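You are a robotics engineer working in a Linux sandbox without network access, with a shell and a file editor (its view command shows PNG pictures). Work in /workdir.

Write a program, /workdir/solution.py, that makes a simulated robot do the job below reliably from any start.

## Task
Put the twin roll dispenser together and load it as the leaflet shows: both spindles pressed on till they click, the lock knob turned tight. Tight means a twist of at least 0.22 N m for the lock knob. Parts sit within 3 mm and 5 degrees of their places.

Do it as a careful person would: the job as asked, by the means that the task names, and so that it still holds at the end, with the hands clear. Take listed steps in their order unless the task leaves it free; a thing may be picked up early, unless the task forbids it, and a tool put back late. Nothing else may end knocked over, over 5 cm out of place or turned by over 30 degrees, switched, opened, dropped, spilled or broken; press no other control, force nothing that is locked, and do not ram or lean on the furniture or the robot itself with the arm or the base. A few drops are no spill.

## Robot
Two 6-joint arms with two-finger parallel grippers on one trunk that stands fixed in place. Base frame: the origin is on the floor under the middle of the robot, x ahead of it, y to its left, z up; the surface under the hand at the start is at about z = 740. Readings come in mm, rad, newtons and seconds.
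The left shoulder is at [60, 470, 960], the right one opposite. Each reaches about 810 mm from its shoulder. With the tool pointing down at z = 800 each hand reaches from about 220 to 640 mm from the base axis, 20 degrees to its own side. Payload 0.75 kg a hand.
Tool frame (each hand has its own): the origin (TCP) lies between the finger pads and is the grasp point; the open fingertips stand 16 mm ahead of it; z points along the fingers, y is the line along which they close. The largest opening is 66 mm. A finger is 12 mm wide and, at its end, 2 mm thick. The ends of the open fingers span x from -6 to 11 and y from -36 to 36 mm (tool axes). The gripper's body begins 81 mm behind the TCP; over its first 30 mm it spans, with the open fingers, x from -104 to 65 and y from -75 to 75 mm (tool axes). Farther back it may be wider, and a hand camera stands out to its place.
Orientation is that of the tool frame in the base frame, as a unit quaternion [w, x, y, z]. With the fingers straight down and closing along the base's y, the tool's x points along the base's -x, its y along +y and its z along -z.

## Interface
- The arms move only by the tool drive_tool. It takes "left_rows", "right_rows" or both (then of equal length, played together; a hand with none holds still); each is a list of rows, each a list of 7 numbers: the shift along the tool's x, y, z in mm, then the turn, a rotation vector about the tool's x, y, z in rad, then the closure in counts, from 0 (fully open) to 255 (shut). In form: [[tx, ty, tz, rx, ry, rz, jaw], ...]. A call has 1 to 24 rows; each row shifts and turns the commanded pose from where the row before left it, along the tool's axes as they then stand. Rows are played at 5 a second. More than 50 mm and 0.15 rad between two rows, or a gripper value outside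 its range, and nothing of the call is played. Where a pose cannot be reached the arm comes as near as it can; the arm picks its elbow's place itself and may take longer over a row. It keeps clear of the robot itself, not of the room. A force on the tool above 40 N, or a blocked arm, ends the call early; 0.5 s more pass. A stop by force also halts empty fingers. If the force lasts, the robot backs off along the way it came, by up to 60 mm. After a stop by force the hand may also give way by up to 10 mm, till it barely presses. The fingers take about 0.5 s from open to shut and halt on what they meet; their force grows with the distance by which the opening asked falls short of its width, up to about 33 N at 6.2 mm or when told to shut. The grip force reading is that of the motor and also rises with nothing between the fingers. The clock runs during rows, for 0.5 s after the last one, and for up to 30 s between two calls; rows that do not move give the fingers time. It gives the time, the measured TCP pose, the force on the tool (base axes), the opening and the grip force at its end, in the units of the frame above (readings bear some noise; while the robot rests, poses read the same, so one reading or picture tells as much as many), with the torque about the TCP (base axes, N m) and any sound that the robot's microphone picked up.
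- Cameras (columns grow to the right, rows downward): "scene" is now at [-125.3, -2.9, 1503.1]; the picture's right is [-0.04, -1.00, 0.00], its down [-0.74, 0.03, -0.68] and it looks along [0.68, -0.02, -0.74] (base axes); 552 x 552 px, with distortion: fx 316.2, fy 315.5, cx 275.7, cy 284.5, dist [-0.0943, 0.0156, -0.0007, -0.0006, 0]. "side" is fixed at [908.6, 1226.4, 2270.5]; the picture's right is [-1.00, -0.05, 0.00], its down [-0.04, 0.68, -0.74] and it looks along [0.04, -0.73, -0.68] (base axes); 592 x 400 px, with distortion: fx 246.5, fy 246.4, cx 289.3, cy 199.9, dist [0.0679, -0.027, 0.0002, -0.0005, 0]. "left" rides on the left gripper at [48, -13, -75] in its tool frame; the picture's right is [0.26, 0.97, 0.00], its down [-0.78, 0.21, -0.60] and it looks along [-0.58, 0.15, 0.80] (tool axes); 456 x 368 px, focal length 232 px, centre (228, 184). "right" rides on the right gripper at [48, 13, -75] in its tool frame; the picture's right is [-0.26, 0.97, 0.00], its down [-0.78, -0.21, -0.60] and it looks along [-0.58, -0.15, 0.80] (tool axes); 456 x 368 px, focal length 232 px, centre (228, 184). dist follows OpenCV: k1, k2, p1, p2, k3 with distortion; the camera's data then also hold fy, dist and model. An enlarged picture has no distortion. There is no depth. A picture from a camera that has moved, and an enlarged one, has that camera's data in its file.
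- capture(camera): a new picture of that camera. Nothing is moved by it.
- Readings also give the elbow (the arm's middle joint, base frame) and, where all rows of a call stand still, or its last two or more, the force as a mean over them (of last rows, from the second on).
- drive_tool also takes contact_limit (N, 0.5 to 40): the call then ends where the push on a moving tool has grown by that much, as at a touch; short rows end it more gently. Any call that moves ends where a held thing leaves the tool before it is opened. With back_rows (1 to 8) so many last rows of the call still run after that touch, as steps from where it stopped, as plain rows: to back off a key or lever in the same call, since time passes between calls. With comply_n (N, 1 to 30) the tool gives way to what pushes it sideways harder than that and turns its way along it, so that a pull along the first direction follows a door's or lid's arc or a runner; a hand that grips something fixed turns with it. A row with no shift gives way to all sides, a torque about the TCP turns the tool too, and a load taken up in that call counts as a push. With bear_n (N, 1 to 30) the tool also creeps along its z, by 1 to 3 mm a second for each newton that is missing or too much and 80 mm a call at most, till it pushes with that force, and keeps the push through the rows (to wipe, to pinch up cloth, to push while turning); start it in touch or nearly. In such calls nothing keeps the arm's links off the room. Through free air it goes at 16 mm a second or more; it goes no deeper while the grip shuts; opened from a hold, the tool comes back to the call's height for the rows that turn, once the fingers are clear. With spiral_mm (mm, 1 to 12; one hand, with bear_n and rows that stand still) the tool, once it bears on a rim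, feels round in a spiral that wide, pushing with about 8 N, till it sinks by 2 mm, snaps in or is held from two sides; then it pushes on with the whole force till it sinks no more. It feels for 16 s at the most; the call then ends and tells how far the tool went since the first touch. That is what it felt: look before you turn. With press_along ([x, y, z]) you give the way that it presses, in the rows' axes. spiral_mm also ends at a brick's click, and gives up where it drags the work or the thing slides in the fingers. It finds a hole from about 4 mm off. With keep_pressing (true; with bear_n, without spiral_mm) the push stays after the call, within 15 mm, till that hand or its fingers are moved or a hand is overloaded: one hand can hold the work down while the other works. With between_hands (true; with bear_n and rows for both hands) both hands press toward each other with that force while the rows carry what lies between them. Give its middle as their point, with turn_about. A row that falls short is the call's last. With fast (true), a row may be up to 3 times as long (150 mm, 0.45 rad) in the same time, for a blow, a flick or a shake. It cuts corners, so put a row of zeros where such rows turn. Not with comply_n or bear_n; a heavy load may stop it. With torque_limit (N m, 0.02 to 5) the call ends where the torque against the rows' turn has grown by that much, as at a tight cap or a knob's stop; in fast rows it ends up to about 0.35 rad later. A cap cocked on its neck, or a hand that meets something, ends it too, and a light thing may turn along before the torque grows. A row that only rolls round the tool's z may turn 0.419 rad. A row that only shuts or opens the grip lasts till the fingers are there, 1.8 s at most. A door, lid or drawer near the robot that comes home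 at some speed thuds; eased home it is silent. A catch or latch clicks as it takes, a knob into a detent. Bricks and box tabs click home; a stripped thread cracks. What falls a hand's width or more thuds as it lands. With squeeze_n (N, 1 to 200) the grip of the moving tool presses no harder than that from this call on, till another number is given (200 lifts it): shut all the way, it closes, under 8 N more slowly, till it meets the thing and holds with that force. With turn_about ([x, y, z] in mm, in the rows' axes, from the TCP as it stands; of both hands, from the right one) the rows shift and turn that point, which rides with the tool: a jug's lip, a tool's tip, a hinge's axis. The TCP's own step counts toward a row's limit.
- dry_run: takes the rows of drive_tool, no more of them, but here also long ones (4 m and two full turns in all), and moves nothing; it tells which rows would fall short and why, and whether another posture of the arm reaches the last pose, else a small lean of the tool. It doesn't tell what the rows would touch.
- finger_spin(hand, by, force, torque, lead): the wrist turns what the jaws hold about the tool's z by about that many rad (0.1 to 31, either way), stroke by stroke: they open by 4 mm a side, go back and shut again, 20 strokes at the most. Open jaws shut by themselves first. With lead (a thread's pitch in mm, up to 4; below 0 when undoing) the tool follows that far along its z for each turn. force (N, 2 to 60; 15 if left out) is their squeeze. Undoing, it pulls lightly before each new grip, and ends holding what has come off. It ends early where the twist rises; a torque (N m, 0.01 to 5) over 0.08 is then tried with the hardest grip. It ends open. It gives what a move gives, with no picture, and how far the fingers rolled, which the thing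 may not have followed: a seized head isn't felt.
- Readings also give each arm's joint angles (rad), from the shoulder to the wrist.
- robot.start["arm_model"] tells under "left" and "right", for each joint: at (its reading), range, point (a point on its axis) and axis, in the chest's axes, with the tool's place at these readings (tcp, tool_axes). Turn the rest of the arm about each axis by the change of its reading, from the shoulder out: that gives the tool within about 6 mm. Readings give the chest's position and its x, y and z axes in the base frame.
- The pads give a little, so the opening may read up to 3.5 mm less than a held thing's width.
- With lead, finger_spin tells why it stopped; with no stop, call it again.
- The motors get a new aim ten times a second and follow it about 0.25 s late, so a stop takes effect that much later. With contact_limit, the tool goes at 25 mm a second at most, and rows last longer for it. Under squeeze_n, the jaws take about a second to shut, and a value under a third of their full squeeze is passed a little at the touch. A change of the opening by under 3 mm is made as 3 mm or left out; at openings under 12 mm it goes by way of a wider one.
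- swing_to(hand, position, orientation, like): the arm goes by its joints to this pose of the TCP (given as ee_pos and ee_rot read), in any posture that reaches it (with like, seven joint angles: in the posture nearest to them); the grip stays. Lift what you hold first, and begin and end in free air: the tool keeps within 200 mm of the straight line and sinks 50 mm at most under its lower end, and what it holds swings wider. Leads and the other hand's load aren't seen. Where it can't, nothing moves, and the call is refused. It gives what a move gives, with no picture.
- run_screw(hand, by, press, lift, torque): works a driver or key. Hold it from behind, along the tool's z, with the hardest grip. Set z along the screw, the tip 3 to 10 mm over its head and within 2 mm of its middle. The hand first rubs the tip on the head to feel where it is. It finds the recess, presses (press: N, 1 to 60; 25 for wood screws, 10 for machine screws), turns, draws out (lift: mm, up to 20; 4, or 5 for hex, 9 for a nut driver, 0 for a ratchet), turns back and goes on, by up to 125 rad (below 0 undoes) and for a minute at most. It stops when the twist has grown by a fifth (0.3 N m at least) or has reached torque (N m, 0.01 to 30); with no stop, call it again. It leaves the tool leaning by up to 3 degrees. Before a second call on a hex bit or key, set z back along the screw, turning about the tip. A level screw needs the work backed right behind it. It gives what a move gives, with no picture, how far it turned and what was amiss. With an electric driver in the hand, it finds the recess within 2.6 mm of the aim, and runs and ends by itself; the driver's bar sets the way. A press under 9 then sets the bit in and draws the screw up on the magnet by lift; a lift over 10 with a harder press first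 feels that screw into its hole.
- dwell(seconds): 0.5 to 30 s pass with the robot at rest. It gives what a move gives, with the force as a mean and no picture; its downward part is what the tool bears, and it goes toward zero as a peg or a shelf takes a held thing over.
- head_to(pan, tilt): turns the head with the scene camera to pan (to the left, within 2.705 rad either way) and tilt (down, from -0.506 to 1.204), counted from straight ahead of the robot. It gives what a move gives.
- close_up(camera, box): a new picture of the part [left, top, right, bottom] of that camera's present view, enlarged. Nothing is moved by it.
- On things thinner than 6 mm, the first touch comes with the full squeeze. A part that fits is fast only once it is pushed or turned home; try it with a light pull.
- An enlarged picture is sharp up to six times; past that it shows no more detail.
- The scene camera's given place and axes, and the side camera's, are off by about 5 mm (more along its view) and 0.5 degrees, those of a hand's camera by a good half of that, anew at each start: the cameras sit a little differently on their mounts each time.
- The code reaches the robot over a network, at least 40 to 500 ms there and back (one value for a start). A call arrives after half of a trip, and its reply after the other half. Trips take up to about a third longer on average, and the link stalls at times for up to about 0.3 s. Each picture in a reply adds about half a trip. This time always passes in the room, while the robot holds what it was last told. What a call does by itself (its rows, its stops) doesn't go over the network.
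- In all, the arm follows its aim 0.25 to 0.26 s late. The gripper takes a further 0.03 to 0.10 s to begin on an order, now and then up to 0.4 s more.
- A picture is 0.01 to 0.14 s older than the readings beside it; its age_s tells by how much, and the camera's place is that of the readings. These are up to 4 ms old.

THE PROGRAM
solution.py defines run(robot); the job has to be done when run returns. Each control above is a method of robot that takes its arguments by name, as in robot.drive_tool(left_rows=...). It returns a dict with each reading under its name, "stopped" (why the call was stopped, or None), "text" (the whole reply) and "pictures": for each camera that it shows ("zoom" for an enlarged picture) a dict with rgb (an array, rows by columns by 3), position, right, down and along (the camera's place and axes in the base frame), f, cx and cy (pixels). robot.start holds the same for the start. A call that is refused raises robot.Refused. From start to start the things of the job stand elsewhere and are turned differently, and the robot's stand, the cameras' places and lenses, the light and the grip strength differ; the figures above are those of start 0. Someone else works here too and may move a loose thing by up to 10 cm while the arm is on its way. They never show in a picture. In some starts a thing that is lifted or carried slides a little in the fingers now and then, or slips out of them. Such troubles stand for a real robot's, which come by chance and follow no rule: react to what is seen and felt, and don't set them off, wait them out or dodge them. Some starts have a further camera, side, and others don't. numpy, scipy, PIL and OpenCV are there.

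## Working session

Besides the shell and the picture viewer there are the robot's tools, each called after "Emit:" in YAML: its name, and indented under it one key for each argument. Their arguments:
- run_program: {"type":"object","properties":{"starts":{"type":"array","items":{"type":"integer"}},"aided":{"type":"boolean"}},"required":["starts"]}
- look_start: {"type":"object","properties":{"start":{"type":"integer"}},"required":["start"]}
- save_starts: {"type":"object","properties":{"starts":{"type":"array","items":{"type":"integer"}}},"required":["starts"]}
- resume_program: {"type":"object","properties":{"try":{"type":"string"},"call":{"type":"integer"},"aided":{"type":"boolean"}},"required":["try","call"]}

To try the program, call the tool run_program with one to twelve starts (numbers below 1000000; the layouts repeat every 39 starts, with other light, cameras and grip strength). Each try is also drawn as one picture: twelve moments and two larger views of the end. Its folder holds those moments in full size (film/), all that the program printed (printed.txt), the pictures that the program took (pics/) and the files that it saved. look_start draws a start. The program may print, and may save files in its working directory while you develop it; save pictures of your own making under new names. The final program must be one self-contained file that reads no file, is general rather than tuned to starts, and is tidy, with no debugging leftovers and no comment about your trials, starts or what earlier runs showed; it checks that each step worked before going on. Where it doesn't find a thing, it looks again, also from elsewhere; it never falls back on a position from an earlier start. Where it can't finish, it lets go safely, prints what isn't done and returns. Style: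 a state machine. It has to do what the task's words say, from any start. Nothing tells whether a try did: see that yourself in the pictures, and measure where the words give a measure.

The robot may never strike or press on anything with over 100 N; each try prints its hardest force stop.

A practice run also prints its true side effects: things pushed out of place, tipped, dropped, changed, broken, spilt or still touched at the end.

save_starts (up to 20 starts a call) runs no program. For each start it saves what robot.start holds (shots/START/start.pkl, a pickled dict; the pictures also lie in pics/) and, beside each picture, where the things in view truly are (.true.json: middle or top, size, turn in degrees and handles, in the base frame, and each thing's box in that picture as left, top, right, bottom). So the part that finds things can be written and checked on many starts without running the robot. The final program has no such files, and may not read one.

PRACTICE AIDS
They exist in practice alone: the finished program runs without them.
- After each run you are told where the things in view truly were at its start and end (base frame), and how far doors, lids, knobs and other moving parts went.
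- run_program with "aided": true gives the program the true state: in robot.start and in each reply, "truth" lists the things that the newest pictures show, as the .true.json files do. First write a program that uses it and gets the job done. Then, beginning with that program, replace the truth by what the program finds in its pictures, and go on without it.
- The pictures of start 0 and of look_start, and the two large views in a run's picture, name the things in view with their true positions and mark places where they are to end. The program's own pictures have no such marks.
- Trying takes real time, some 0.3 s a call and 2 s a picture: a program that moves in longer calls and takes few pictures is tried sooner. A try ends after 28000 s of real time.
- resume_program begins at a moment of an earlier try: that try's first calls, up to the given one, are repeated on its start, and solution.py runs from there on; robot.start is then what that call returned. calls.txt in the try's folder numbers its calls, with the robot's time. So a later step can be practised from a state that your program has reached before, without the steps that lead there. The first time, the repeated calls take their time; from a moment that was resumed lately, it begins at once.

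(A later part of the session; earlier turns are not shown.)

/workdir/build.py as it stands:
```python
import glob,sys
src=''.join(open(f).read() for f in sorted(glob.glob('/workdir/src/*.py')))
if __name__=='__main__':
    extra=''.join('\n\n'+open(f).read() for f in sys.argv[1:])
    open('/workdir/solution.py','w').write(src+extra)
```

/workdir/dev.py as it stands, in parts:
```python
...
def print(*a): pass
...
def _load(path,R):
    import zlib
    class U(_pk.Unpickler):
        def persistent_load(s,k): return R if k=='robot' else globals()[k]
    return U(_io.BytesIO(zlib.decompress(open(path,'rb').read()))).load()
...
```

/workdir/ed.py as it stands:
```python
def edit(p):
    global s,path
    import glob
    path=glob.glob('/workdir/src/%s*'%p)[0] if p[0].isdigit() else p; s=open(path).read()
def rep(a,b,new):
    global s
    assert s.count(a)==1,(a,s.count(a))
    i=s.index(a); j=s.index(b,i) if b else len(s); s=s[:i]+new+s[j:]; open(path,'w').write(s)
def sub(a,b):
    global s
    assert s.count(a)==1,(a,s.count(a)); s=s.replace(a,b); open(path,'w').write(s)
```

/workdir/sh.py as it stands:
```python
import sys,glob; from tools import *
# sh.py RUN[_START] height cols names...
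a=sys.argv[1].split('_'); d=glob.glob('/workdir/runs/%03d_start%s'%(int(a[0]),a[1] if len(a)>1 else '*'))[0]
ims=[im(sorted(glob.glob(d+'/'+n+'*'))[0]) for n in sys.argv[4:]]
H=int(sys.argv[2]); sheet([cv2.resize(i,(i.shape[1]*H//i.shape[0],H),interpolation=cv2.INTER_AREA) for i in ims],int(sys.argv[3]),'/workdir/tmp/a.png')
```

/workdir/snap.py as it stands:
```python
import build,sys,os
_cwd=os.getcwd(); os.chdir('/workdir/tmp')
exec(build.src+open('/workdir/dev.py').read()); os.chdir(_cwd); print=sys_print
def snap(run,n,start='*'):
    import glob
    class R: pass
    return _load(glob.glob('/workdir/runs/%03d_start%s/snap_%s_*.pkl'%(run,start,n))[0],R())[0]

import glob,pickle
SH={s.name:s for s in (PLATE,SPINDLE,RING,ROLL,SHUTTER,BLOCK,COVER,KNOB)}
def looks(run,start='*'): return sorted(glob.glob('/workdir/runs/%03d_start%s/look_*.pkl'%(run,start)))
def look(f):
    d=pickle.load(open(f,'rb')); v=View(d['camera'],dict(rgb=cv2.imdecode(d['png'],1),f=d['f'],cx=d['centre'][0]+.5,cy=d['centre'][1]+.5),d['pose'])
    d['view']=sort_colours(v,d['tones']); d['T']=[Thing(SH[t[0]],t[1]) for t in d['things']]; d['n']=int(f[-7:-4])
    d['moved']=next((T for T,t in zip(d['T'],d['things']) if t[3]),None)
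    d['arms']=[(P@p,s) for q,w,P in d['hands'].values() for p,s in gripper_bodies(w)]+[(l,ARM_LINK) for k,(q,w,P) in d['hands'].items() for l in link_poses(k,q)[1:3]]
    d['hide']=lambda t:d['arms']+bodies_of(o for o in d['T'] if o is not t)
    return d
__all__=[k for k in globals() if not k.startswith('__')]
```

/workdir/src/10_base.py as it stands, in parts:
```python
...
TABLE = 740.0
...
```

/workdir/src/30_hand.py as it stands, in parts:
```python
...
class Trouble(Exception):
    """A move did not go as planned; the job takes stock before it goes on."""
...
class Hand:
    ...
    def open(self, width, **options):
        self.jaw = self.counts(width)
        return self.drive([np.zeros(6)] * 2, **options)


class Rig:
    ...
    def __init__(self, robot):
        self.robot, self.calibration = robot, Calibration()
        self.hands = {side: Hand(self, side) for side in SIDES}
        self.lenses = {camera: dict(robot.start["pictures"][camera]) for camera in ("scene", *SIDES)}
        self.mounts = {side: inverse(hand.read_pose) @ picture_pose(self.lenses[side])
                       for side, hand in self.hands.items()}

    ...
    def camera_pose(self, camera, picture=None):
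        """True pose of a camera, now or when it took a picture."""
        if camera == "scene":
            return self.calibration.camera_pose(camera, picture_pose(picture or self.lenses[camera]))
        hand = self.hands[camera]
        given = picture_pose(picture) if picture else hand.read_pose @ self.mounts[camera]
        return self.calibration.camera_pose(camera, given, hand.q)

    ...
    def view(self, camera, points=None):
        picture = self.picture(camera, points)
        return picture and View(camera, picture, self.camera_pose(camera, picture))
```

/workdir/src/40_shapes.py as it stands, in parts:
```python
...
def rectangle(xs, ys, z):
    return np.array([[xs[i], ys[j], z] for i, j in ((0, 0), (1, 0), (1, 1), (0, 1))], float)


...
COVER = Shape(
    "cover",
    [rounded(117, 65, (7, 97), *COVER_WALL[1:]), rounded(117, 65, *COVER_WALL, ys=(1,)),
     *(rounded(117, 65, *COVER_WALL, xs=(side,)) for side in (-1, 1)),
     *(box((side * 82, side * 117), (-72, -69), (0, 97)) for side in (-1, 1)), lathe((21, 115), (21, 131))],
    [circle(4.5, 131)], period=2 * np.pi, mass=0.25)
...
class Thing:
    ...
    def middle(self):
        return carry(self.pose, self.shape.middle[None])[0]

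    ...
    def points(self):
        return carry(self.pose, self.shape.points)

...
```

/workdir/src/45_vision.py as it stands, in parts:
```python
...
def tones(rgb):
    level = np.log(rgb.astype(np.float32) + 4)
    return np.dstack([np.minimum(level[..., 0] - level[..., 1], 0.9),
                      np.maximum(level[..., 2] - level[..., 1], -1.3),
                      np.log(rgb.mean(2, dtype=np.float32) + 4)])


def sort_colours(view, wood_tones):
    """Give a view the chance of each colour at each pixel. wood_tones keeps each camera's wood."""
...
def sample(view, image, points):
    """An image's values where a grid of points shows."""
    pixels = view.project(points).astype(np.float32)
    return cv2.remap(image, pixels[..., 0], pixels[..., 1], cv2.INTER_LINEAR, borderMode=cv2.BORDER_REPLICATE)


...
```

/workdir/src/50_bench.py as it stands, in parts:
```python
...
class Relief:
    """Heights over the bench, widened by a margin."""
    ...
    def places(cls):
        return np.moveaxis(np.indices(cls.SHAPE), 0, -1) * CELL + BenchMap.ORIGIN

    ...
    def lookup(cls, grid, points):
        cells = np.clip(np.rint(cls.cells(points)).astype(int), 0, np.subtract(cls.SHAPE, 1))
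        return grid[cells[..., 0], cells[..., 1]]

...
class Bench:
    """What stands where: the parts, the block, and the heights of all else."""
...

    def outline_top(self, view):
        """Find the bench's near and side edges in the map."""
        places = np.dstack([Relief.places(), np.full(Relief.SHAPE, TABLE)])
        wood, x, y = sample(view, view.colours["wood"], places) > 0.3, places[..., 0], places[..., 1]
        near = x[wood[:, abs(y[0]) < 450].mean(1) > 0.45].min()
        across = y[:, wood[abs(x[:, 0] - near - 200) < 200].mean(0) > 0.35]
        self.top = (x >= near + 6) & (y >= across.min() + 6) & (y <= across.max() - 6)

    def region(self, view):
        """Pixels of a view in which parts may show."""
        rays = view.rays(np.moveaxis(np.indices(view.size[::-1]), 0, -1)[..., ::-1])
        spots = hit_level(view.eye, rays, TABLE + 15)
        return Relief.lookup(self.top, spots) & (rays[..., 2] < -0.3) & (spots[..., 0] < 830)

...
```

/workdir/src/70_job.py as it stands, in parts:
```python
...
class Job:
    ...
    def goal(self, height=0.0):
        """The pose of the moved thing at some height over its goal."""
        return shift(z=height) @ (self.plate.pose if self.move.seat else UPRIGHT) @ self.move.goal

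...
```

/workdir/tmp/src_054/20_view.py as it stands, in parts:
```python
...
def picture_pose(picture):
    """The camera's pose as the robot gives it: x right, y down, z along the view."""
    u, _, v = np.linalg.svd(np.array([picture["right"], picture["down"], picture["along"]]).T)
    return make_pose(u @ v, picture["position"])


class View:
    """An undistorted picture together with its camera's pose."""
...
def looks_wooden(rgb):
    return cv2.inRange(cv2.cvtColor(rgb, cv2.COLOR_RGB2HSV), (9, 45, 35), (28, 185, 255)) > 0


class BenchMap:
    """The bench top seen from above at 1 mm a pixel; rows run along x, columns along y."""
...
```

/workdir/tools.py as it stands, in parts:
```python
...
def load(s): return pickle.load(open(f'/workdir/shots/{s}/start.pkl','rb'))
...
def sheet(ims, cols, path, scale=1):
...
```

```bash
cd /workdir; sed -n 100,120p runs/055_start16/calls.log | cut -c1-220; grep -n "^11[0-9] " runs/055_start16/calls.log | cut -c1-200; python3 - <<'E'
from snap import *
J=snap(55,'110',16)
m=J.move
print(m.goal.round(2)); print(m.thing.points.min(0),m.thing.points.max(0)); print((m.hand.pose).round(2))
b=J.bench
P=Relief.places()
print(P[b.top].min(0),P[b.top].max(0))
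for t in b.things: print(t.shape.name,t.middle.round(0))
E
ls runs/055_start16/pics | sed -n 30,70p | tr '\n' ' '; ls runs/055_start16/film; cat shots/16/pics/000_scene.true.json 2>/dev/null | head -c 3000
```

```text
159 318.1 drive_tool left {} p[347.0, 264.4, 814.3] F[-0.1, 0.5, 2.5] w62.5 g0.1  
161 319.8 drive_tool left {} p[347.7, 263.6, 804.3] F[0.6, 0.0, 1.2] w62.5 g0.1  
162 321.5 drive_tool left {} p[347.1, 265.2, 783.6] F[-0.1, -0.4, 3.0] w62.5 g0.1  
163 323.3 drive_tool left {} p[348.6, 265.5, 767.3] F[1.2, -1.1, 2.0] w62.5 g0.0  
164 324.6 drive_tool left {} p[347.8, 264.9, 763.6] F[0.0, 0.5, 2.7] w62.5 g0.1  
165 326.3 drive_tool left {'squeeze_n': 200.0} p[347.6, 264.6, 762.8] F[1.9, -1.1, 4.6] w34.6 g24.9  
166 331.8 drive_tool left {} p[463.0, 357.0, 894.1] F[-6.1, 1.2, -0.2] w34.6 g25.0  
167 334.7 drive_tool left {} p[516.9, 449.8, 785.3] F[0.8, -0.3, 1.1] w34.6 g24.9  
168 336.6 drive_tool left {} p[517.7, 450.8, 776.3] F[-5.5, -0.2, 2.7] w34.6 g24.9  
169 338.4 drive_tool left {} p[517.7, 450.7, 767.3] F[-5.5, -0.3, 1.7] w34.6 g24.8  
170 339.9 drive_tool left {} p[518.2, 451.6, 763.0] F[-7.2, 0.5, 6.1] w34.6 g24.9  
171 341.3 drive_tool left {} p[518.6, 451.5, 763.0] F[-7.3, 0.8, 6.5] w34.6 g25.3  
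172 342.7 drive_tool left {} p[519.0, 451.3, 762.8] F[-4.4, 0.8, 9.2] w34.6 g24.6  
173 344.1 drive_tool left {} p[520.0, 451.3, 763.2] F[-7.5, 0.1, 3.9] w34.6 g25.4  
174 345.2 drive_tool left {} p[519.8, 451.4, 762.8] F[-6.5, 0.3, 6.4] w60.7 g0.1  
175 350.7 drive_tool left {} p[449.7, 612.9, 1090.3] F[2.1, 1.1, -2.7] w61.6 g0.0  
176 354.7 drive_tool left {} p[231.6, 640.4, 1079.9] F[3.3, 2.7, 1.5] w61.6 g0.2  
177 355.4 swing_to left {} p[230.5, 639.5, 1078.9] F[2.8, 1.7, 2.3] w61.6 g0.0  
182 365.1 drive_tool left {} p[502.5, 451.1, 889.5] F[-6.6, -0.1, 1.6] w61.6 g0.0  
183 368.3 drive_tool left {} p[520.2, 391.5, 810.9] F[-1.7, 0.4, 2.1] w61.6 g0.1  
185 370.1 drive_tool left {} p[518.0, 391.9, 800.5] F[-5.3, 1.5, 1.7] w61.6 g0.0  
65:110 195.6 drive_tool left {} p[484.0, 509.3, 763.9] F[-4.4, -0.6, 10.9] w34.6 g24.9  
66:111 197.0 drive_tool left {} p[484.3, 509.3, 764.2] F[-4.0, -0.6, 5.1] w34.6 g24.8  
67:112 198.2 drive_tool left {} p[484.5, 509.1, 764.2] F[-3.3, -0.5, 1.5] w62.5 g0.1  ['heard: thud, thud']
68:113 203.6 drive_tool left {} p[333.3, 653.8, 1020.4] F[3.8, 4.0, 0.4] w62.5 g0.1  
69:114 206.4 drive_tool left {} p[232.1, 639.8, 1076.7] F[3.6, 2.8, 1.2] w62.5 g0.1  
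70:115 207.2 swing_to left {} p[231.1, 639.9, 1078.5] F[0.9, 0.7, -3.1] w62.5 g0.0  
[[  0.     0.87   0.5  439.  ]
 [ -0.     0.5   -0.87 570.03]
 [ -1.     0.     0.   758.  ]
 [  0.     0.     0.     1.  ]]
[424.73 474.48 739.95] [504.07 580.   776.55]
[[ -0.54   0.84  -0.08 478.34]
 [  0.8    0.49  -0.35 509.92]
 [ -0.26  -0.25  -0.93 766.48]
 [  0.     0.     0.     1.  ]]
[ 225. -844.] [945. 746.]
cover [ 521. -606.  806.]
roll [651. 279. 789.]
roll [392. 373. 789.]
slotted block [ 395. -402.  754.]
shutter [ 395. -402.  793.]
back plate [ 572. -247.  812.]
spindle [329. 239. 758.]
spindle [467. 526. 758.]
brake ring [359. 126. 745.]
lock knob [ 288. -589.  751.]
brake ring [566. -45. 745.]
015_left.png 018_left.json 018_left.png 020_left.json 020_left.png 023_left.json 023_left.png 025_left.json 025_left.png 028_left.json 028_left.png 030_left.json 030_left.png 033_left.json 033_left.png 035_left.json 035_left.png 037_left.json 037_left.png 041_right.json 041_right.png 043_right.json 043_right.png 046_right.json 046_right.png 048_right.json 048_right.png 051_right.json 051_right.png 054_right.json 054_right.png 056_right.json 056_right.png 059_right.json 059_right.png 061_right.json 061_right.png 063_right.json 063_right.png 066_zoom.json 066_zoom.png 00_0s.png
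01_38s.png
02_98s.png
03_153s.png
04_217s.png
05_313s.png
06_492s.png
07_687s.png
08_859s.png
09_1009s.png
10_1251s.png
11_1401s.png
{"time_s": 0.0, "things": [{"name": "back plate", "centre": [573.0, -250.0, 811.0], "size": [256.0, 152.0, 143.0], "yaw": 77.0, "tilt": 0, "foot_top_z": [740.0, 883.0], "box": [262, 218, 334, 264]}, {"name": "dispenser cover", "centre": [522.0, -609.0, 805.0], "size": [248.0, 144.0, 131.0], "yaw": 7.0, "tilt": 0, "foot_top_z": [740.0, 871.0], "box": [359, 199, 438, 273]}, {"name": "shutter", "centre": [396.0, -404.0, 793.0], "size": [71.0, 4.0, 90.0], "yaw": -79.0, "tilt": 0, "foot_top_z": [748.0, 838.0], "box": [346, 257, 370, 278]}, {"name": "brake ring", "centre": [490.0, -62.0, 745.0], "size": [56.0, 56.0, 10.0], "yaw": -87.0, "tilt": 0, "foot_top_z": [740.0, 750.0], "box": [242, 265, 258, 280]}, {"name": "pink toilet roll", "centre": [461.0, 257.0, 789.0], "size": [104.0, 104.0, 98.0], "yaw": -145.0, "tilt": 0, "foot_top_z": [740.0, 838.0], "box": [130, 264, 172, 307]}, {"name": "brake ring", "centre": [363.0, 123.0, 745.0], "size": [56.0, 56.0, 10.0], "yaw": 57.0, "tilt": 0, "foot_top_z": [740.0, 750.0], "box": [189, 305, 207, 321]}, {"name": "pink toilet roll", "centre": [656.0, 274.0, 789.0], "size": [104.0, 104.0, 98.0], "yaw": 12.0, "tilt": 0, "foot_top_z": [740.0, 838.0], "box": [131, 226, 164, 264]}, {"name": "lock knob", "centre": [289.0, -591.0, 751.0], "size": [36.0, 36.0, 22.0], "yaw": 150.0, "tilt": 0, "foot_top_z": [740.0, 762.0], "box": [412, 287, 424, 298]}, {"name": "roll spindle", "centre": [473.0, 34.0, 758.0], "size": [36.0, 36.0, 104.0], "yaw": -22.0, "tilt": 90, "foot_top_z": [740.0, 776.0], "box": [213, 264, 231, 294]}, {"name": "roll spindle", "centre": [333.0, 237.0, 758.0], "size": [36.0, 36.0, 104.0], "yaw": -112.0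, "tilt": 90, "foot_top_z": [740.0, 776.0], "box": [141, 316, 178, 333]}, {"name": "slotted block", "centre": [396.0, -404.0, 754.0], "size": [90.0, 50.0, 28.0], "yaw": -79.0, "tilt": 0, "foot_top_z": [740.0, 768.0], "box": [338, 269, 370, 287]}]}
```

```bash
cd /workdir; python3 sh.py 55_16 520 2 film/03 film/04; cp runs/055_start16/map.jpg tmp/m.jpg; cat runs/055_start16/printed.txt | cut -c1-200 | tail -30
```

```text
TROUBLE there is no way to fit the spindle
TROUBLE there is no way to fit the spindle
TROUBLE there is no way to fit the spindle
TROUBLE there is no way to fit the spindle
end 574 calls 1401s sim 1177s real seated 1
```

View /workdir/tmp/a.png

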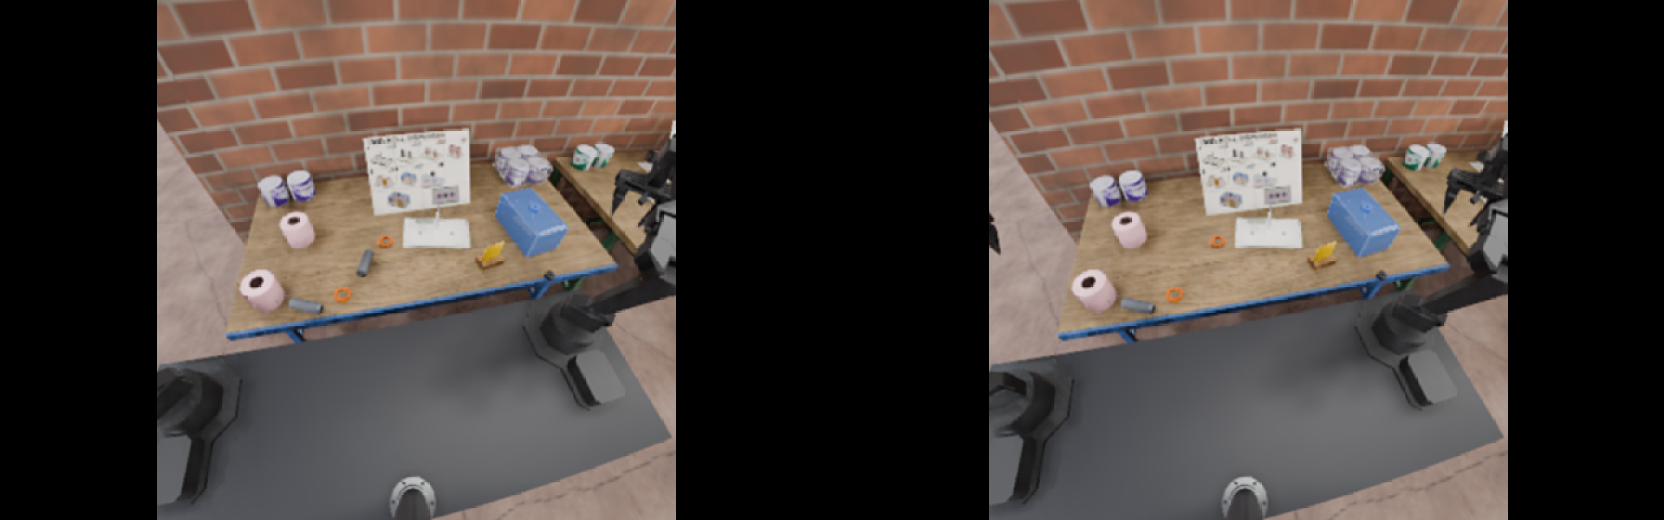

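```bash
cd /workdir; ls shots | tr '\n' ' '; sed -n 1,40p simplan.py; cat lay.py | head -40; cat tools.py
```

```text
0 1 10 11 12 13 14 15 16 17 18 19 2 20 21 22 23 24 25 26 27 28 29 3 30 31 32 33 34 35 36 37 38 4 5 6 7 8 9 import build,sys,time,tools; exec(build.src)
exec(open('viz.py').read())
np.set_printoptions(precision=2,suppress=True,linewidth=200)
class FakeRobot:
    Refused=Exception
    def __init__(s,k): s.start=tools.load(k)
def setup(k):
    J=Job(FakeRobot(k)); tr=tools.truth(k); B=J.bench; B.things=from_truth(tr)
    P=Relief.places(); near=min(t.points[:,0].min() for t in B.things)-15
    B.top=(P[...,0]>near)&(abs(P[...,1])<720)
    for t in tr:
        if 'leaflet' in t['name']:
            s=t['size']; B.ground=Relief(B.ground,[(shift(*t['centre'][:2],TABLE)@turn(Z,t['yaw']*DEG),box((-s[0]/2,s[0]/2),(-s[1]/2,s[1]/2),(0,t['foot_top_z'][1]-TABLE)))],3).heights
    B.bare=B.top&(B.ground<=TABLE)
    for h in J.rig.hands.values(): h.q=PARKED.copy()
    return J
def play(k):
    J=setup(k); out=[]; t0=time.time()
    for n in range(26):
        try:
            if not J.empty: break
            J.choose()
        except Trouble as e: out.append('FAIL '+str(e)); break
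        m=J.move; t=m.thing; tool=J.goal()@m.grip
        ab={PLATE:'P',SPINDLE:'s',RING:'r',ROLL:'R',SHUTTER:'Sh',COVER:'C',KNOB:'k'}[t.shape]
        d='%s%s'%(ab,'<' if m.hand.side=='left' else '>')+('%.0f'%m.cost if m.cost>2.5 else '')
        if m.rise>18: d+='^'
        if not m.seat: d='['+d+' %d,%d'%tuple(m.goal[:2,3])+(' %d°'%(wrap(heading(m.goal)-heading(t.pose))/DEG) if t.shape is PLATE else '')+']'
        P=Planner(J.rig,J.bench,t).carrying(m,t.pose@m.grip)[0]; q=m.hand.joints(P); tl=lean(P@inverse(m.grip)).max()/DEG
        if q[:,2].min()<.8: d+='e%.2f'%q[:,2].min()
        if t.shape is not SPINDLE and tl>5: d+='t%.0f'%tl
        out.append(d); t.put_on(J.plate if m.seat else None); t.pose=J.goal()
        if m.seat: m.seat.part=t
    print(k,'%.0fs'%(time.time()-t0),' '.join(out),flush=True)
if __name__=='__main__':
    for k in (map(int,sys.argv[1:]) if len(sys.argv)>1 else range(39)): play(k)
from tools import *
def draw(s,k=0.28):
    im=np.full((int(680*k),int(1500*k),3),255,np.uint8)
    P=lambda x,y:(int((750-y)*k),int((820-x)*k))
    for sy in(470,-470):
        cv2.circle(im,P(60,sy),int(580*k),(200,200,200))
    col={'back plate':(0,0,0),'dispenser cover':(0,0,255),'shutter':(200,160,0),'brake ring':(255,80,0),'pink toilet roll':(255,0,255),'lock knob':(0,0,0),'roll spindle':(100,100,100),'slotted block':(120,60,0)}
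    for t in truth(s):
        c=t['centre'];a=np.radians(t['yaw']);sx,sy=t['size'][:2]
        cl=col.get(t['name'],(0,160,0))
        if t['name']=='roll spindle' and t['tilt']>45: sx=104
        if t['name'] in('brake ring','pink toilet roll','lock knob'): cv2.circle(im,P(*c[:2]),int(sx/2*k),cl); continue
        pts=[P(c[0]+i*sx/2*np.cos(a)-j*sy/2*np.sin(a),c[1]+i*sx/2*np.sin(a)+j*sy/2*np.cos(a)) for i,j in((1,1),(1,-1),(-1,-1),(-1,1))]
        cv2.polylines(im,[np.array(pts)],True,cl)
        if t['name'] in('back plate','dispenser cover'): cv2.line(im,pts[1],pts[2],(255,0,0),2)
    cv2.putText(im,str(s),(3,14),0,.5,(0,0,0)); cv2.rectangle(im,(0,0),(im.shape[1]-1,im.shape[0]-1),(0,0,0))
    return im
sheet([draw(s) for s in range(39)],4,'tmp/a.png')
import pickle, json, numpy as np, cv2
from PIL import Image
def load(s): return pickle.load(open(f'/workdir/shots/{s}/start.pkl','rb'))
def truth(s):
    out=[]
    import glob
    for f in sorted(glob.glob(f'/workdir/shots/{s}/pics/*.true.json')):
        for t in json.load(open(f))['things']:
            if not any(o['name']==t['name'] and o['centre']==t['centre'] for o in out): out.append(t)
    return out
def sheet(ims, cols, path, scale=1):
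    ims=[cv2.resize(i,None,fx=scale,fy=scale,interpolation=cv2.INTER_CUBIC if scale>1 else cv2.INTER_AREA) if scale!=1 else i for i in ims]
    h=max(i.shape[0] for i in ims); w=max(i.shape[1] for i in ims)
    rows=(len(ims)+cols-1)//cols
    S=np.zeros((rows*h,cols*w,3),np.uint8)
    for k,i in enumerate(ims):
        if i.ndim==2: i=np.dstack([i]*3)
        S[k//cols*h:k//cols*h+i.shape[0],k%cols*w:k%cols*w+i.shape[1]]=i
    Image.fromarray(S).save(path)
def im(p): return np.array(Image.open(p).convert('RGB'))
def plot(series,path,W=1500,H=220):
    """series: list of panels, each a list of 1-D arrays"""
    cols=[(255,0,0),(0,0,255),(0,160,0),(200,120,0),(150,0,150),(0,150,150)]; ims=[]
    for pan in series:
        I=np.full((H,W,3),255,np.uint8); lo=min(np.nanmin(a) for a in pan); hi=max(np.nanmax(a) for a in pan)+1e-9; n=max(len(a) for a in pan)
        st=10**np.floor(np.log10(hi-lo)); st=st/5 if (hi-lo)/st<2 else st/2 if (hi-lo)/st<4 else st
        Yf=lambda v:int(H-10-(v-lo)/(hi-lo)*(H-20))
        for v in np.arange(np.ceil(lo/st)*st,hi,st): cv2.line(I,(0,Yf(v)),(W,Yf(v)),(220,220,220)); cv2.putText(I,'%g'%round(v,4),(2,Yf(v)),0,.4,(0,0,0))
        for a,c in zip(pan,cols):
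            p=np.array([[40+i*(W-50)/max(n-1,1),Yf(v)] for i,v in enumerate(a) if np.isfinite(v)]).astype(int); cv2.polylines(I,[p],False,c)
            for u in p: cv2.circle(I,tuple(map(int,u)),1,c)
        I[-1]=0; ims.append(I)
    sheet(ims,1,path)
```

```bash
cd /workdir; cat > an24.py <<'E'
import build,sys,tools; exec(build.src)
def smap(k):
    p=tools.load(k)['pictures']['scene']
    K=np.array([[p['f'],0,p['cx']],[0,p.get('fy',p['f']),p['cy']],[0,0,1]]); K2=np.array([[p['f'],0,400],[0,p['f'],300],[0,0,1]])
    mx,my=cv2.initUndistortRectifyMap(K,np.array(p.get('dist',np.zeros(5))),None,K2,(800,600),cv2.CV_32F)
    u=cv2.remap(np.ascontiguousarray(p['rgb'][...,:3]),mx,my,cv2.INTER_CUBIC)
    v=View('scene',dict(rgb=u,f=p['f'],cx=400,cy=300),picture_pose(p))
    return sort_colours(BenchMap([v]).view,{})
if __name__=='__main__':
    ims=[]
    for k in range(39):
        v=smap(k); B=Bench(); B.outline_top(v); P=Relief.places(); lo,hi=P[B.top].min(0),P[B.top].max(0)
        I=v.rgb.copy(); cv2.rectangle(I,(int(lo[1]+850),int(lo[0]-150)),(int(hi[1]+850),int(hi[0]-150)),(0,255,0),5)
        I=cv2.resize(I[::-1,::-1],None,fx=.22,fy=.22,interpolation=cv2.INTER_AREA); cv2.putText(I,str(k),(3,14),0,.5,(255,255,0),2); ims.append(I)
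    tools.sheet(ims,5,'tmp/a.png')
E
python3 an24.py
```

```text
(no output)
```

View /workdir/tmp/a.png

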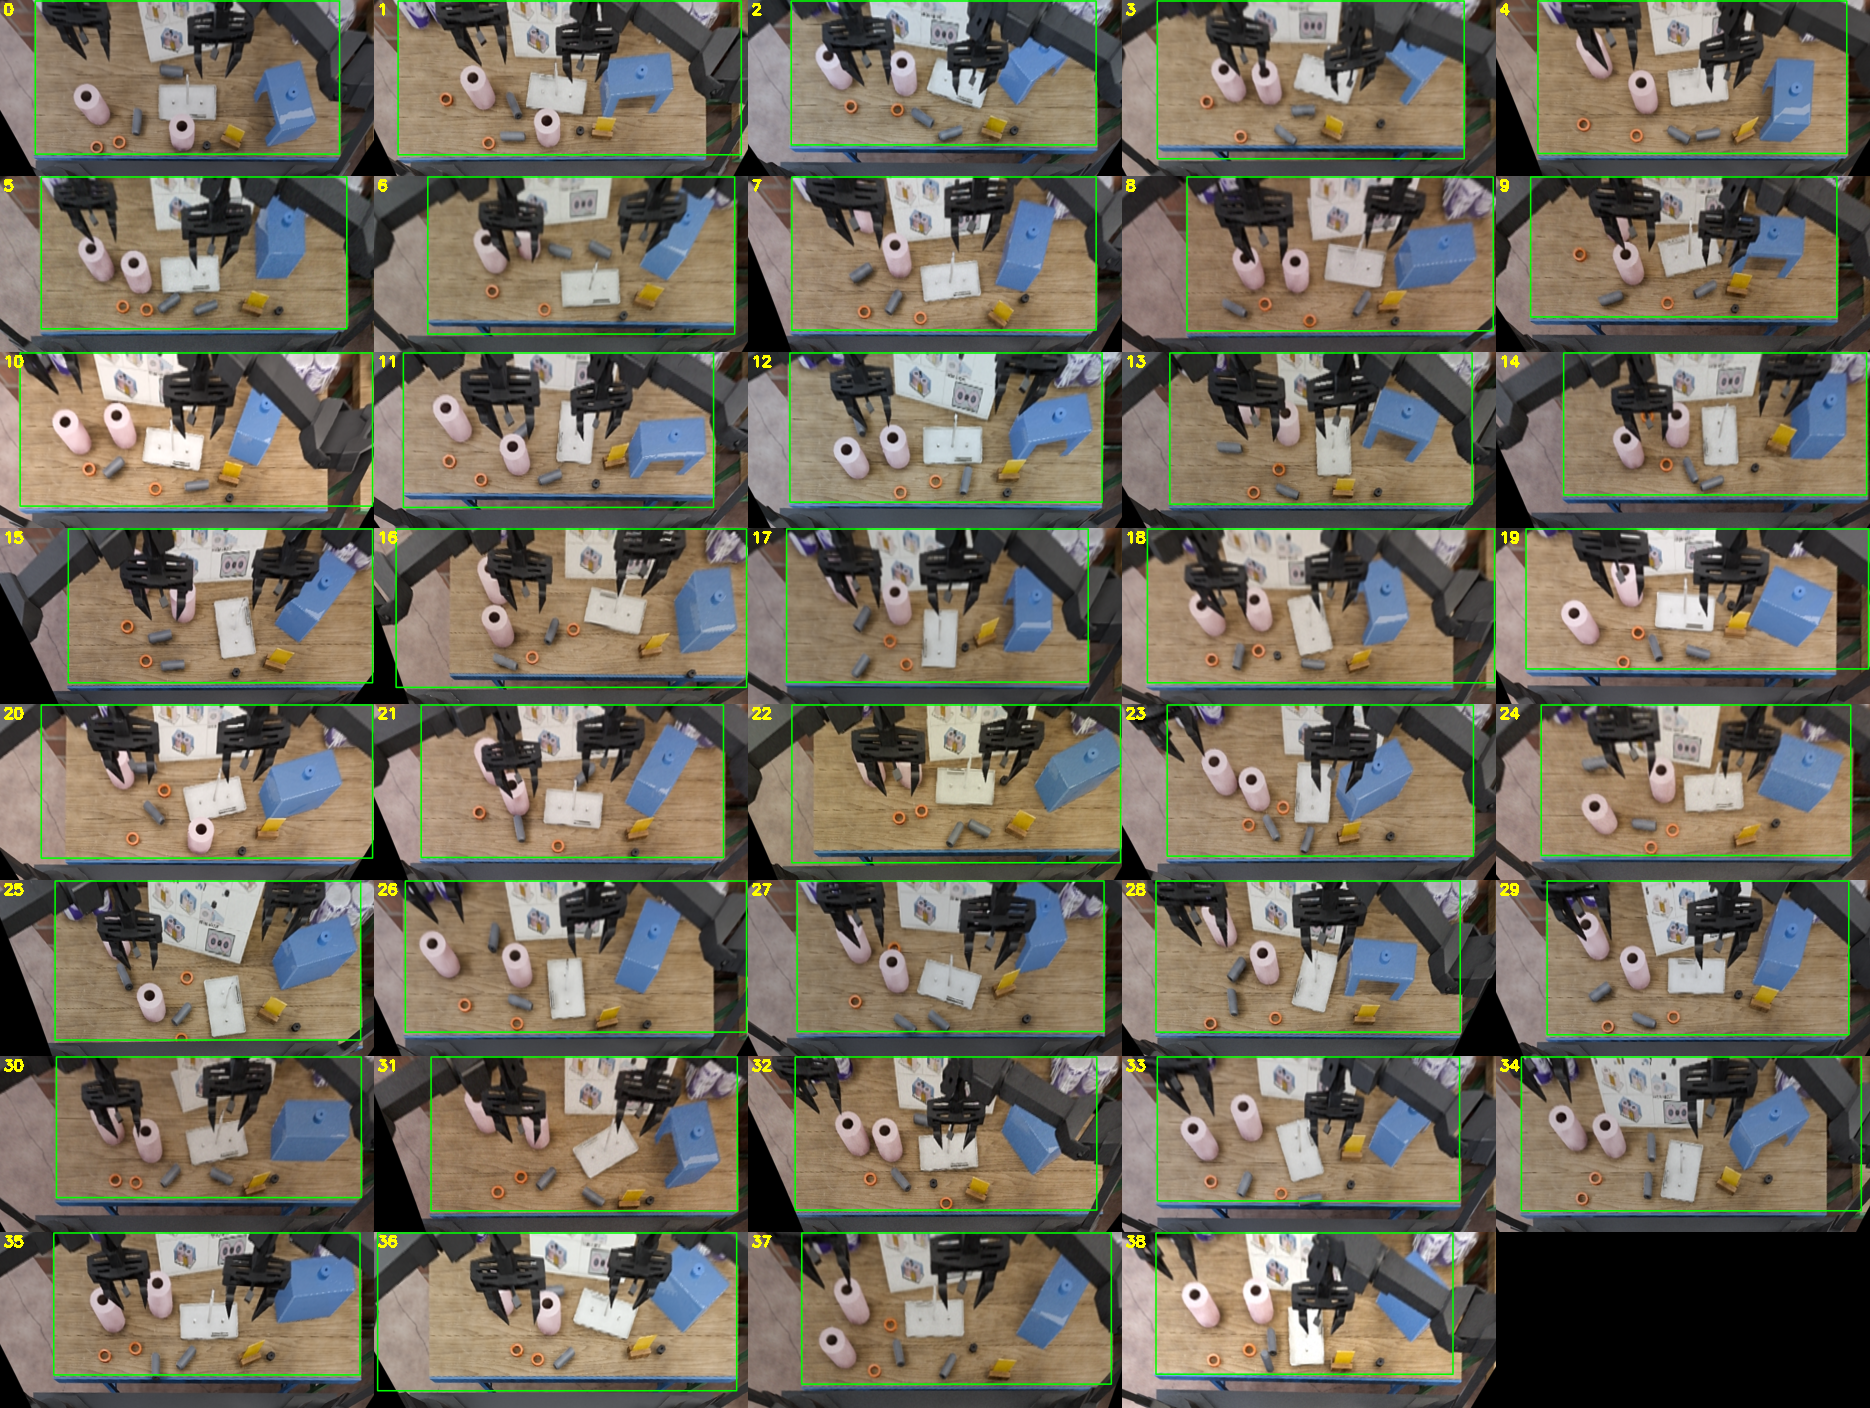

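```bash
cd /workdir; cat an21.py | head -30; cat > an25.py <<'E'
from snap import *
import json,tools
def pic(f):
    d=json.load(open(f[:-4]+'.json')); d['rgb']=tools.im(f); return d
def survey_map(run,s):
    J=_load(sorted(glob.glob('/workdir/runs/%03d_start%d/snap_*_check.pkl'%(run,s)),key=lambda f:int(f.split('_')[-2]))[0],type('R',(),{})())[0]
    fs=sorted(glob.glob('/workdir/runs/%03d_start%d/pics/*_zoom.png'%(run,s)))[10:14]
    T=[View('scene',p,J.rig.camera_pose('scene',p)) for p in map(pic,fs)]
    return J,sort_colours(BenchMap(T).view,{})
from snap import _load
if __name__=='__main__':
    ims=[]
    for s in (3,16,10,11):
        J,v=survey_map(55,s); ims.append(v.rgb[:230][::-1,::-1]); ims.append(np.uint8(255*v.colours[COVER][30:180][::-1,::-1]))
    tools.sheet([np.vstack([a,np.dstack([b]*3)]) for a,b in zip(ims[::2],ims[1::2])],1,'tmp/a.png',.8)
E
python3 an25.py
```

```text
from snap import *
import glob,json,sys
from PIL import Image
def pic(f):
    d=json.load(open(f[:-4]+'.json')); d['rgb']=np.array(Image.open(f))[...,:3]; return d
def tour(run,s):
    fs=sorted(glob.glob('/workdir/runs/%03d_start%d/pics/*.png'%(run,s)))
    z=[f for f in fs if 'zoom' in f][:10]
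    tiles=[pic(f) for f in z]; given=picture_pose(tiles[0])
    H={k:[pic(f) for f in fs if f.endswith(k+'.png') and not f.split('/')[-1].startswith('000')][:10] for k in SIDES}
    return BenchMap([View('scene',t,given) for t in tiles]),H
if __name__=='__main__':
    from tools import sheet
    ims=[]
    for s in (3,4,13):
        G,H=tour(54,s)
        print(s,len(H['right']),G.wood.mean())
        for i,p in enumerate(H['right']):
            v=View('right',p,picture_pose(p)); g,w=G.grain_of(*G.flatten(v))
            print('  ',i,w.sum(),looks_wooden(v.rgb).mean().round(2),G.match(v,48) is not None)
            if i in (1,7): ims+=[v.rgb,np.dstack([np.uint8(looks_wooden(cv2.blur(v.rgb,(3,3))))*255]*3)]
    sheet([cv2.resize(i,None,fx=.6,fy=.6) for i in ims],4,'/workdir/tmp/a.png')
```

View /workdir/tmp/a.png

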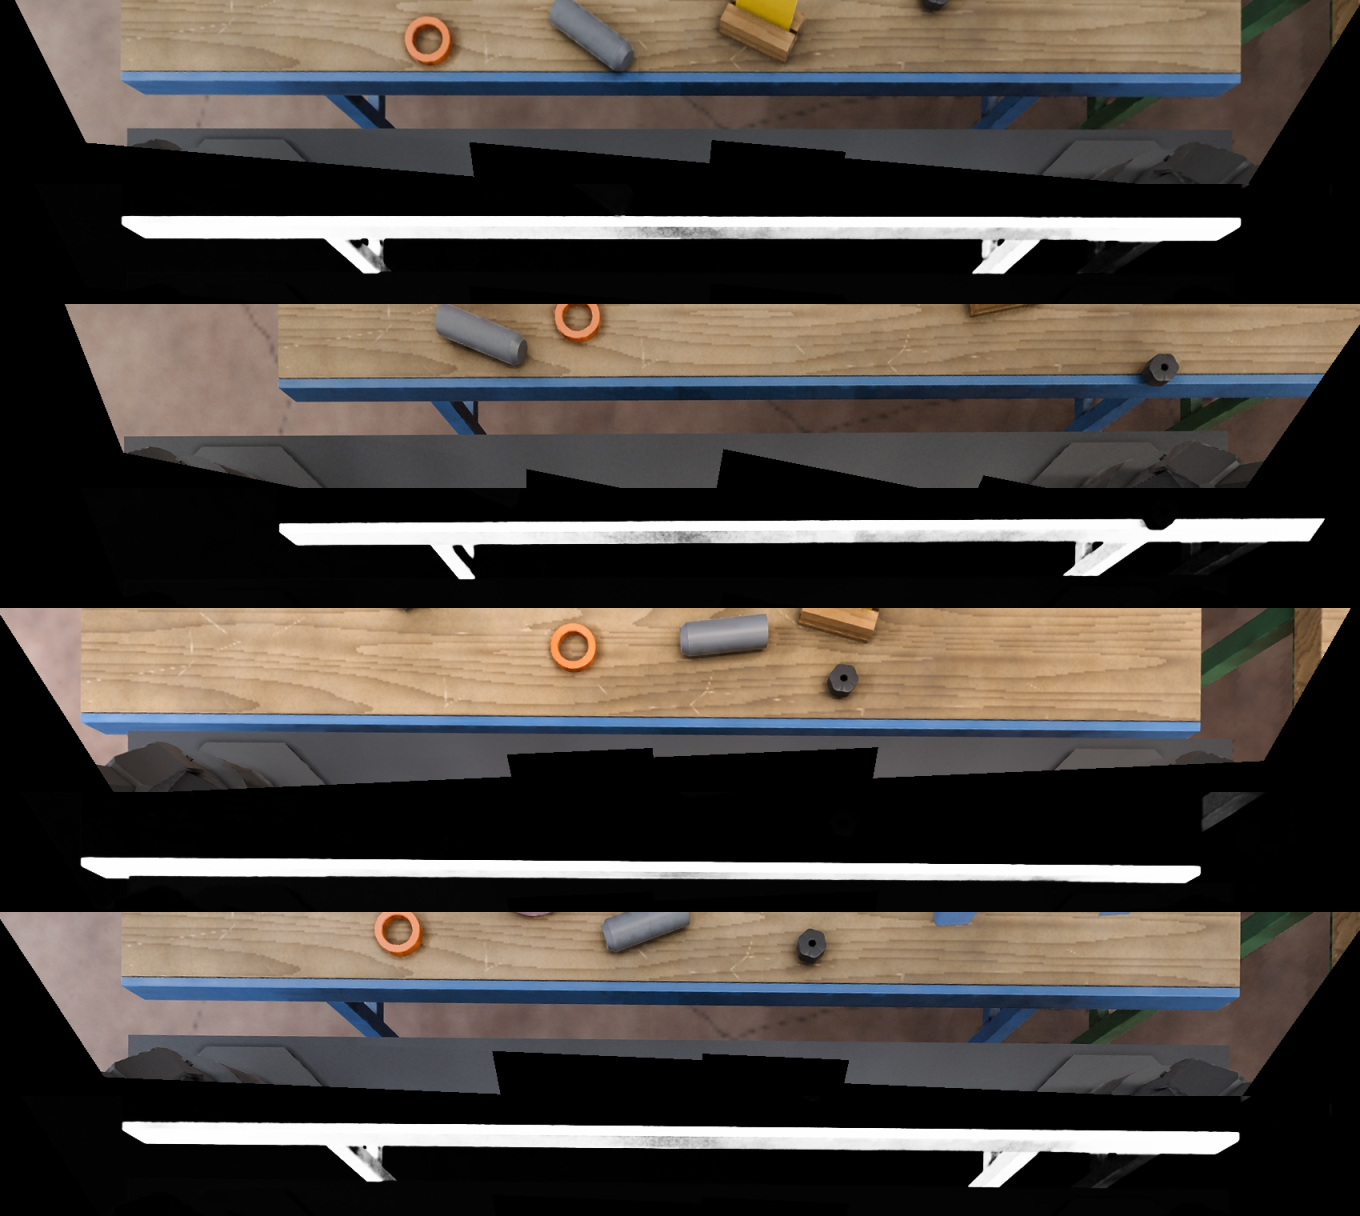

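```bash
cd /workdir; cp -r src tmp/src_055; cat > e.py <<'E'
from ed import *
edit('50')
rep('    def outline_top(self, view):','    def region(self, view):','''    def outline_top(self, view):
        """Find the bench's near and side edges in the map, by the blue strip that runs along its front."""
        places = np.dstack([Relief.places(), np.full(Relief.SHAPE, TABLE)])
        blue, x, y = sample(view, view.colours[COVER], places) > 0.5, places[..., 0], places[..., 1]
        rows = np.flatnonzero((blue.mean(1) > 0.4) & (x[:, 0] < 400))
        if not len(rows):
            raise Trouble("the bench's front edge does not show")
        across = y[0, blue[rows[-3:]].any(0)]
        self.top = (x > x[rows[-1], 0] + 5) & (y > across.min() + 10) & (y < across.max() - 10)

''')
sub('''return Relief.lookup(self.top, spots) & (rays''','''return Relief.lookup(self.top, spots + (15, 0, 0)) & (rays''')
E
cat ed.py; python3 e.py; python3 an24.py
```

```text
def edit(p):
    global s,path
    import glob
    path=glob.glob('/workdir/src/%s*'%p)[0] if p[0].isdigit() else p; s=open(path).read()
def rep(a,b,new):
    global s
    assert s.count(a)==1,(a,s.count(a))
    i=s.index(a); j=s.index(b,i) if b else len(s); s=s[:i]+new+s[j:]; open(path,'w').write(s)
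def sub(a,b):
    global s
    assert s.count(a)==1,(a,s.count(a)); s=s.replace(a,b); open(path,'w').write(s)Traceback (most recent call last):
  File "/workdir/an24.py", line 12, in <module>
    v=smap(k); B=Bench(); B.outline_top(v); P=Relief.places(); lo,hi=P[B.top].min(0),P[B.top].max(0)
                          ~~~~~~~~~~~~~^^^
  File "<string>", line 1157, in outline_top
Trouble: the bench's front edge does not show
```

View /workdir/tmp/a.png

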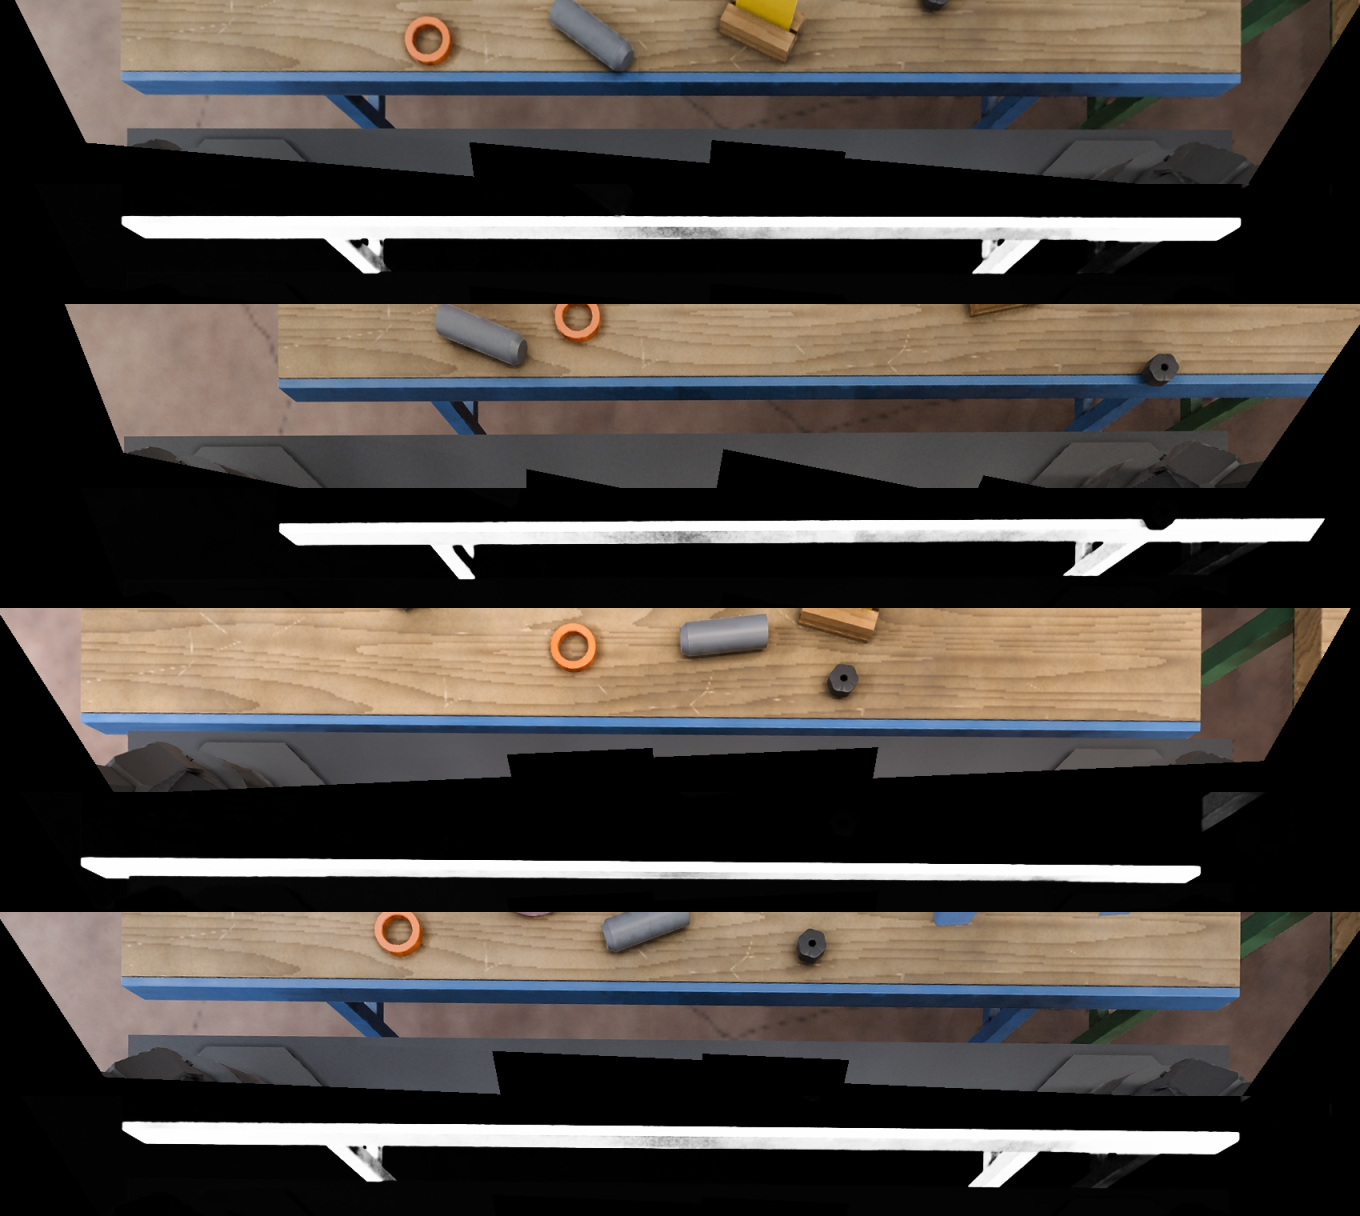

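```bash
cd /workdir; cat > an26.py <<'E'
from an24 import *
ims=[]
for k in range(39):
    v=smap(k); places = np.dstack([Relief.places(), np.full(Relief.SHAPE, TABLE)])
    b=(sample(v,v.colours[COVER],places)>.5)[:80]; m=b.mean(1); r=np.flatnonzero(m>.4)
    a=places[0,:,1][b[r[-3:]].any(0)] if len(r) else [0]
    print(k,'%.2f'%m.max(),len(r),150+3*r[-1] if len(r) else None,min(a),max(a),max(a)-min(a))
    if len(r)<3: ims.append(v.rgb[:160][::-1,::-1])
tools.sheet(ims,1,'tmp/a.png',.8)
E
python3 an26.py
```

```text
0 0.82 7 237 -694.0 695.0 1389.0
1 0.83 6 234 -826.0 737.0 1563.0
2 0.82 8 279 -739.0 659.0 1398.0
3 0.82 8 285 -709.0 686.0 1395.0
4 0.83 7 240 -742.0 656.0 1398.0
5 0.80 7 243 -712.0 662.0 1374.0
6 0.82 8 285 -790.0 599.0 1389.0
7 0.80 6 237 -703.0 653.0 1356.0
8 0.79 7 234 -844.0 554.0 1398.0
9 0.82 8 297 -703.0 692.0 1395.0
10 0.85 7 237 -826.0 761.0 1587.0
11 0.83 9 303 -688.0 707.0 1395.0
12 0.83 7 255 -754.0 659.0 1413.0
13 0.79 6 246 -709.0 635.0 1344.0
14 0.82 9 288 -841.0 545.0 1386.0
15 0.79 8 234 -805.0 545.0 1350.0
16 0.77 9 282 -817.0 503.0 1320.0
17 0.81 6 237 -691.0 680.0 1371.0
18 0.83 7 231 -850.0 734.0 1584.0
19 0.83 9 297 -691.0 710.0 1401.0
20 0.77 7 237 -763.0 551.0 1314.0
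21 0.80 6 240 -721.0 638.0 1359.0
22 0.81 9 285 -829.0 548.0 1377.0
23 0.81 7 246 -727.0 644.0 1371.0
24 0.83 7 249 -760.0 644.0 1404.0
25 0.01 0 None 0 0 0
26 0.84 6 243 -850.0 713.0 1563.0
27 0.83 6 246 -769.0 629.0 1398.0
28 0.81 7 246 -688.0 698.0 1386.0
29 0.80 6 231 -739.0 620.0 1359.0
30 0.81 8 291 -772.0 596.0 1368.0
31 0.82 7 234 -793.0 596.0 1389.0
32 0.79 7 237 -763.0 632.0 1395.0
33 0.81 8 276 -688.0 692.0 1380.0
34 0.83 7 234 -829.0 734.0 1563.0
35 0.81 9 288 -790.0 605.0 1395.0
36 0.82 9 291 -799.0 593.0 1392.0
37 0.78 7 246 -712.0 605.0 1317.0
38 0.74 9 291 -346.0 692.0 1038.0
```

View /workdir/tmp/a.png

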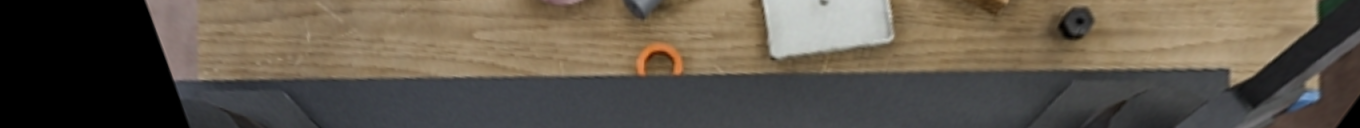

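```bash
cd /workdir; cat > an26.py <<'E'
from an24 import *
ims=[]
for k in range(39):
    v=smap(k); t=tones(cv2.blur(v.rgb,(5,5))); t=t-np.median(t[150:450,500:1200][looks_wooden(v.rgb)[150:450,500:1200]],0)
    w=(abs(t[...,0])<.06)&(abs(t[...,1])<.09)
    I=cv2.resize(np.uint8(w*255)[:600][::-1,::-1],None,fx=.2,fy=.2,interpolation=cv2.INTER_AREA); I=np.dstack([I]*3); cv2.putText(I,str(k),(3,14),0,.5,(255,255,0),2); ims.append(I)
tools.sheet(ims,5,'tmp/a.png')
E
python3 an26.py
```

```text
(no output)
```

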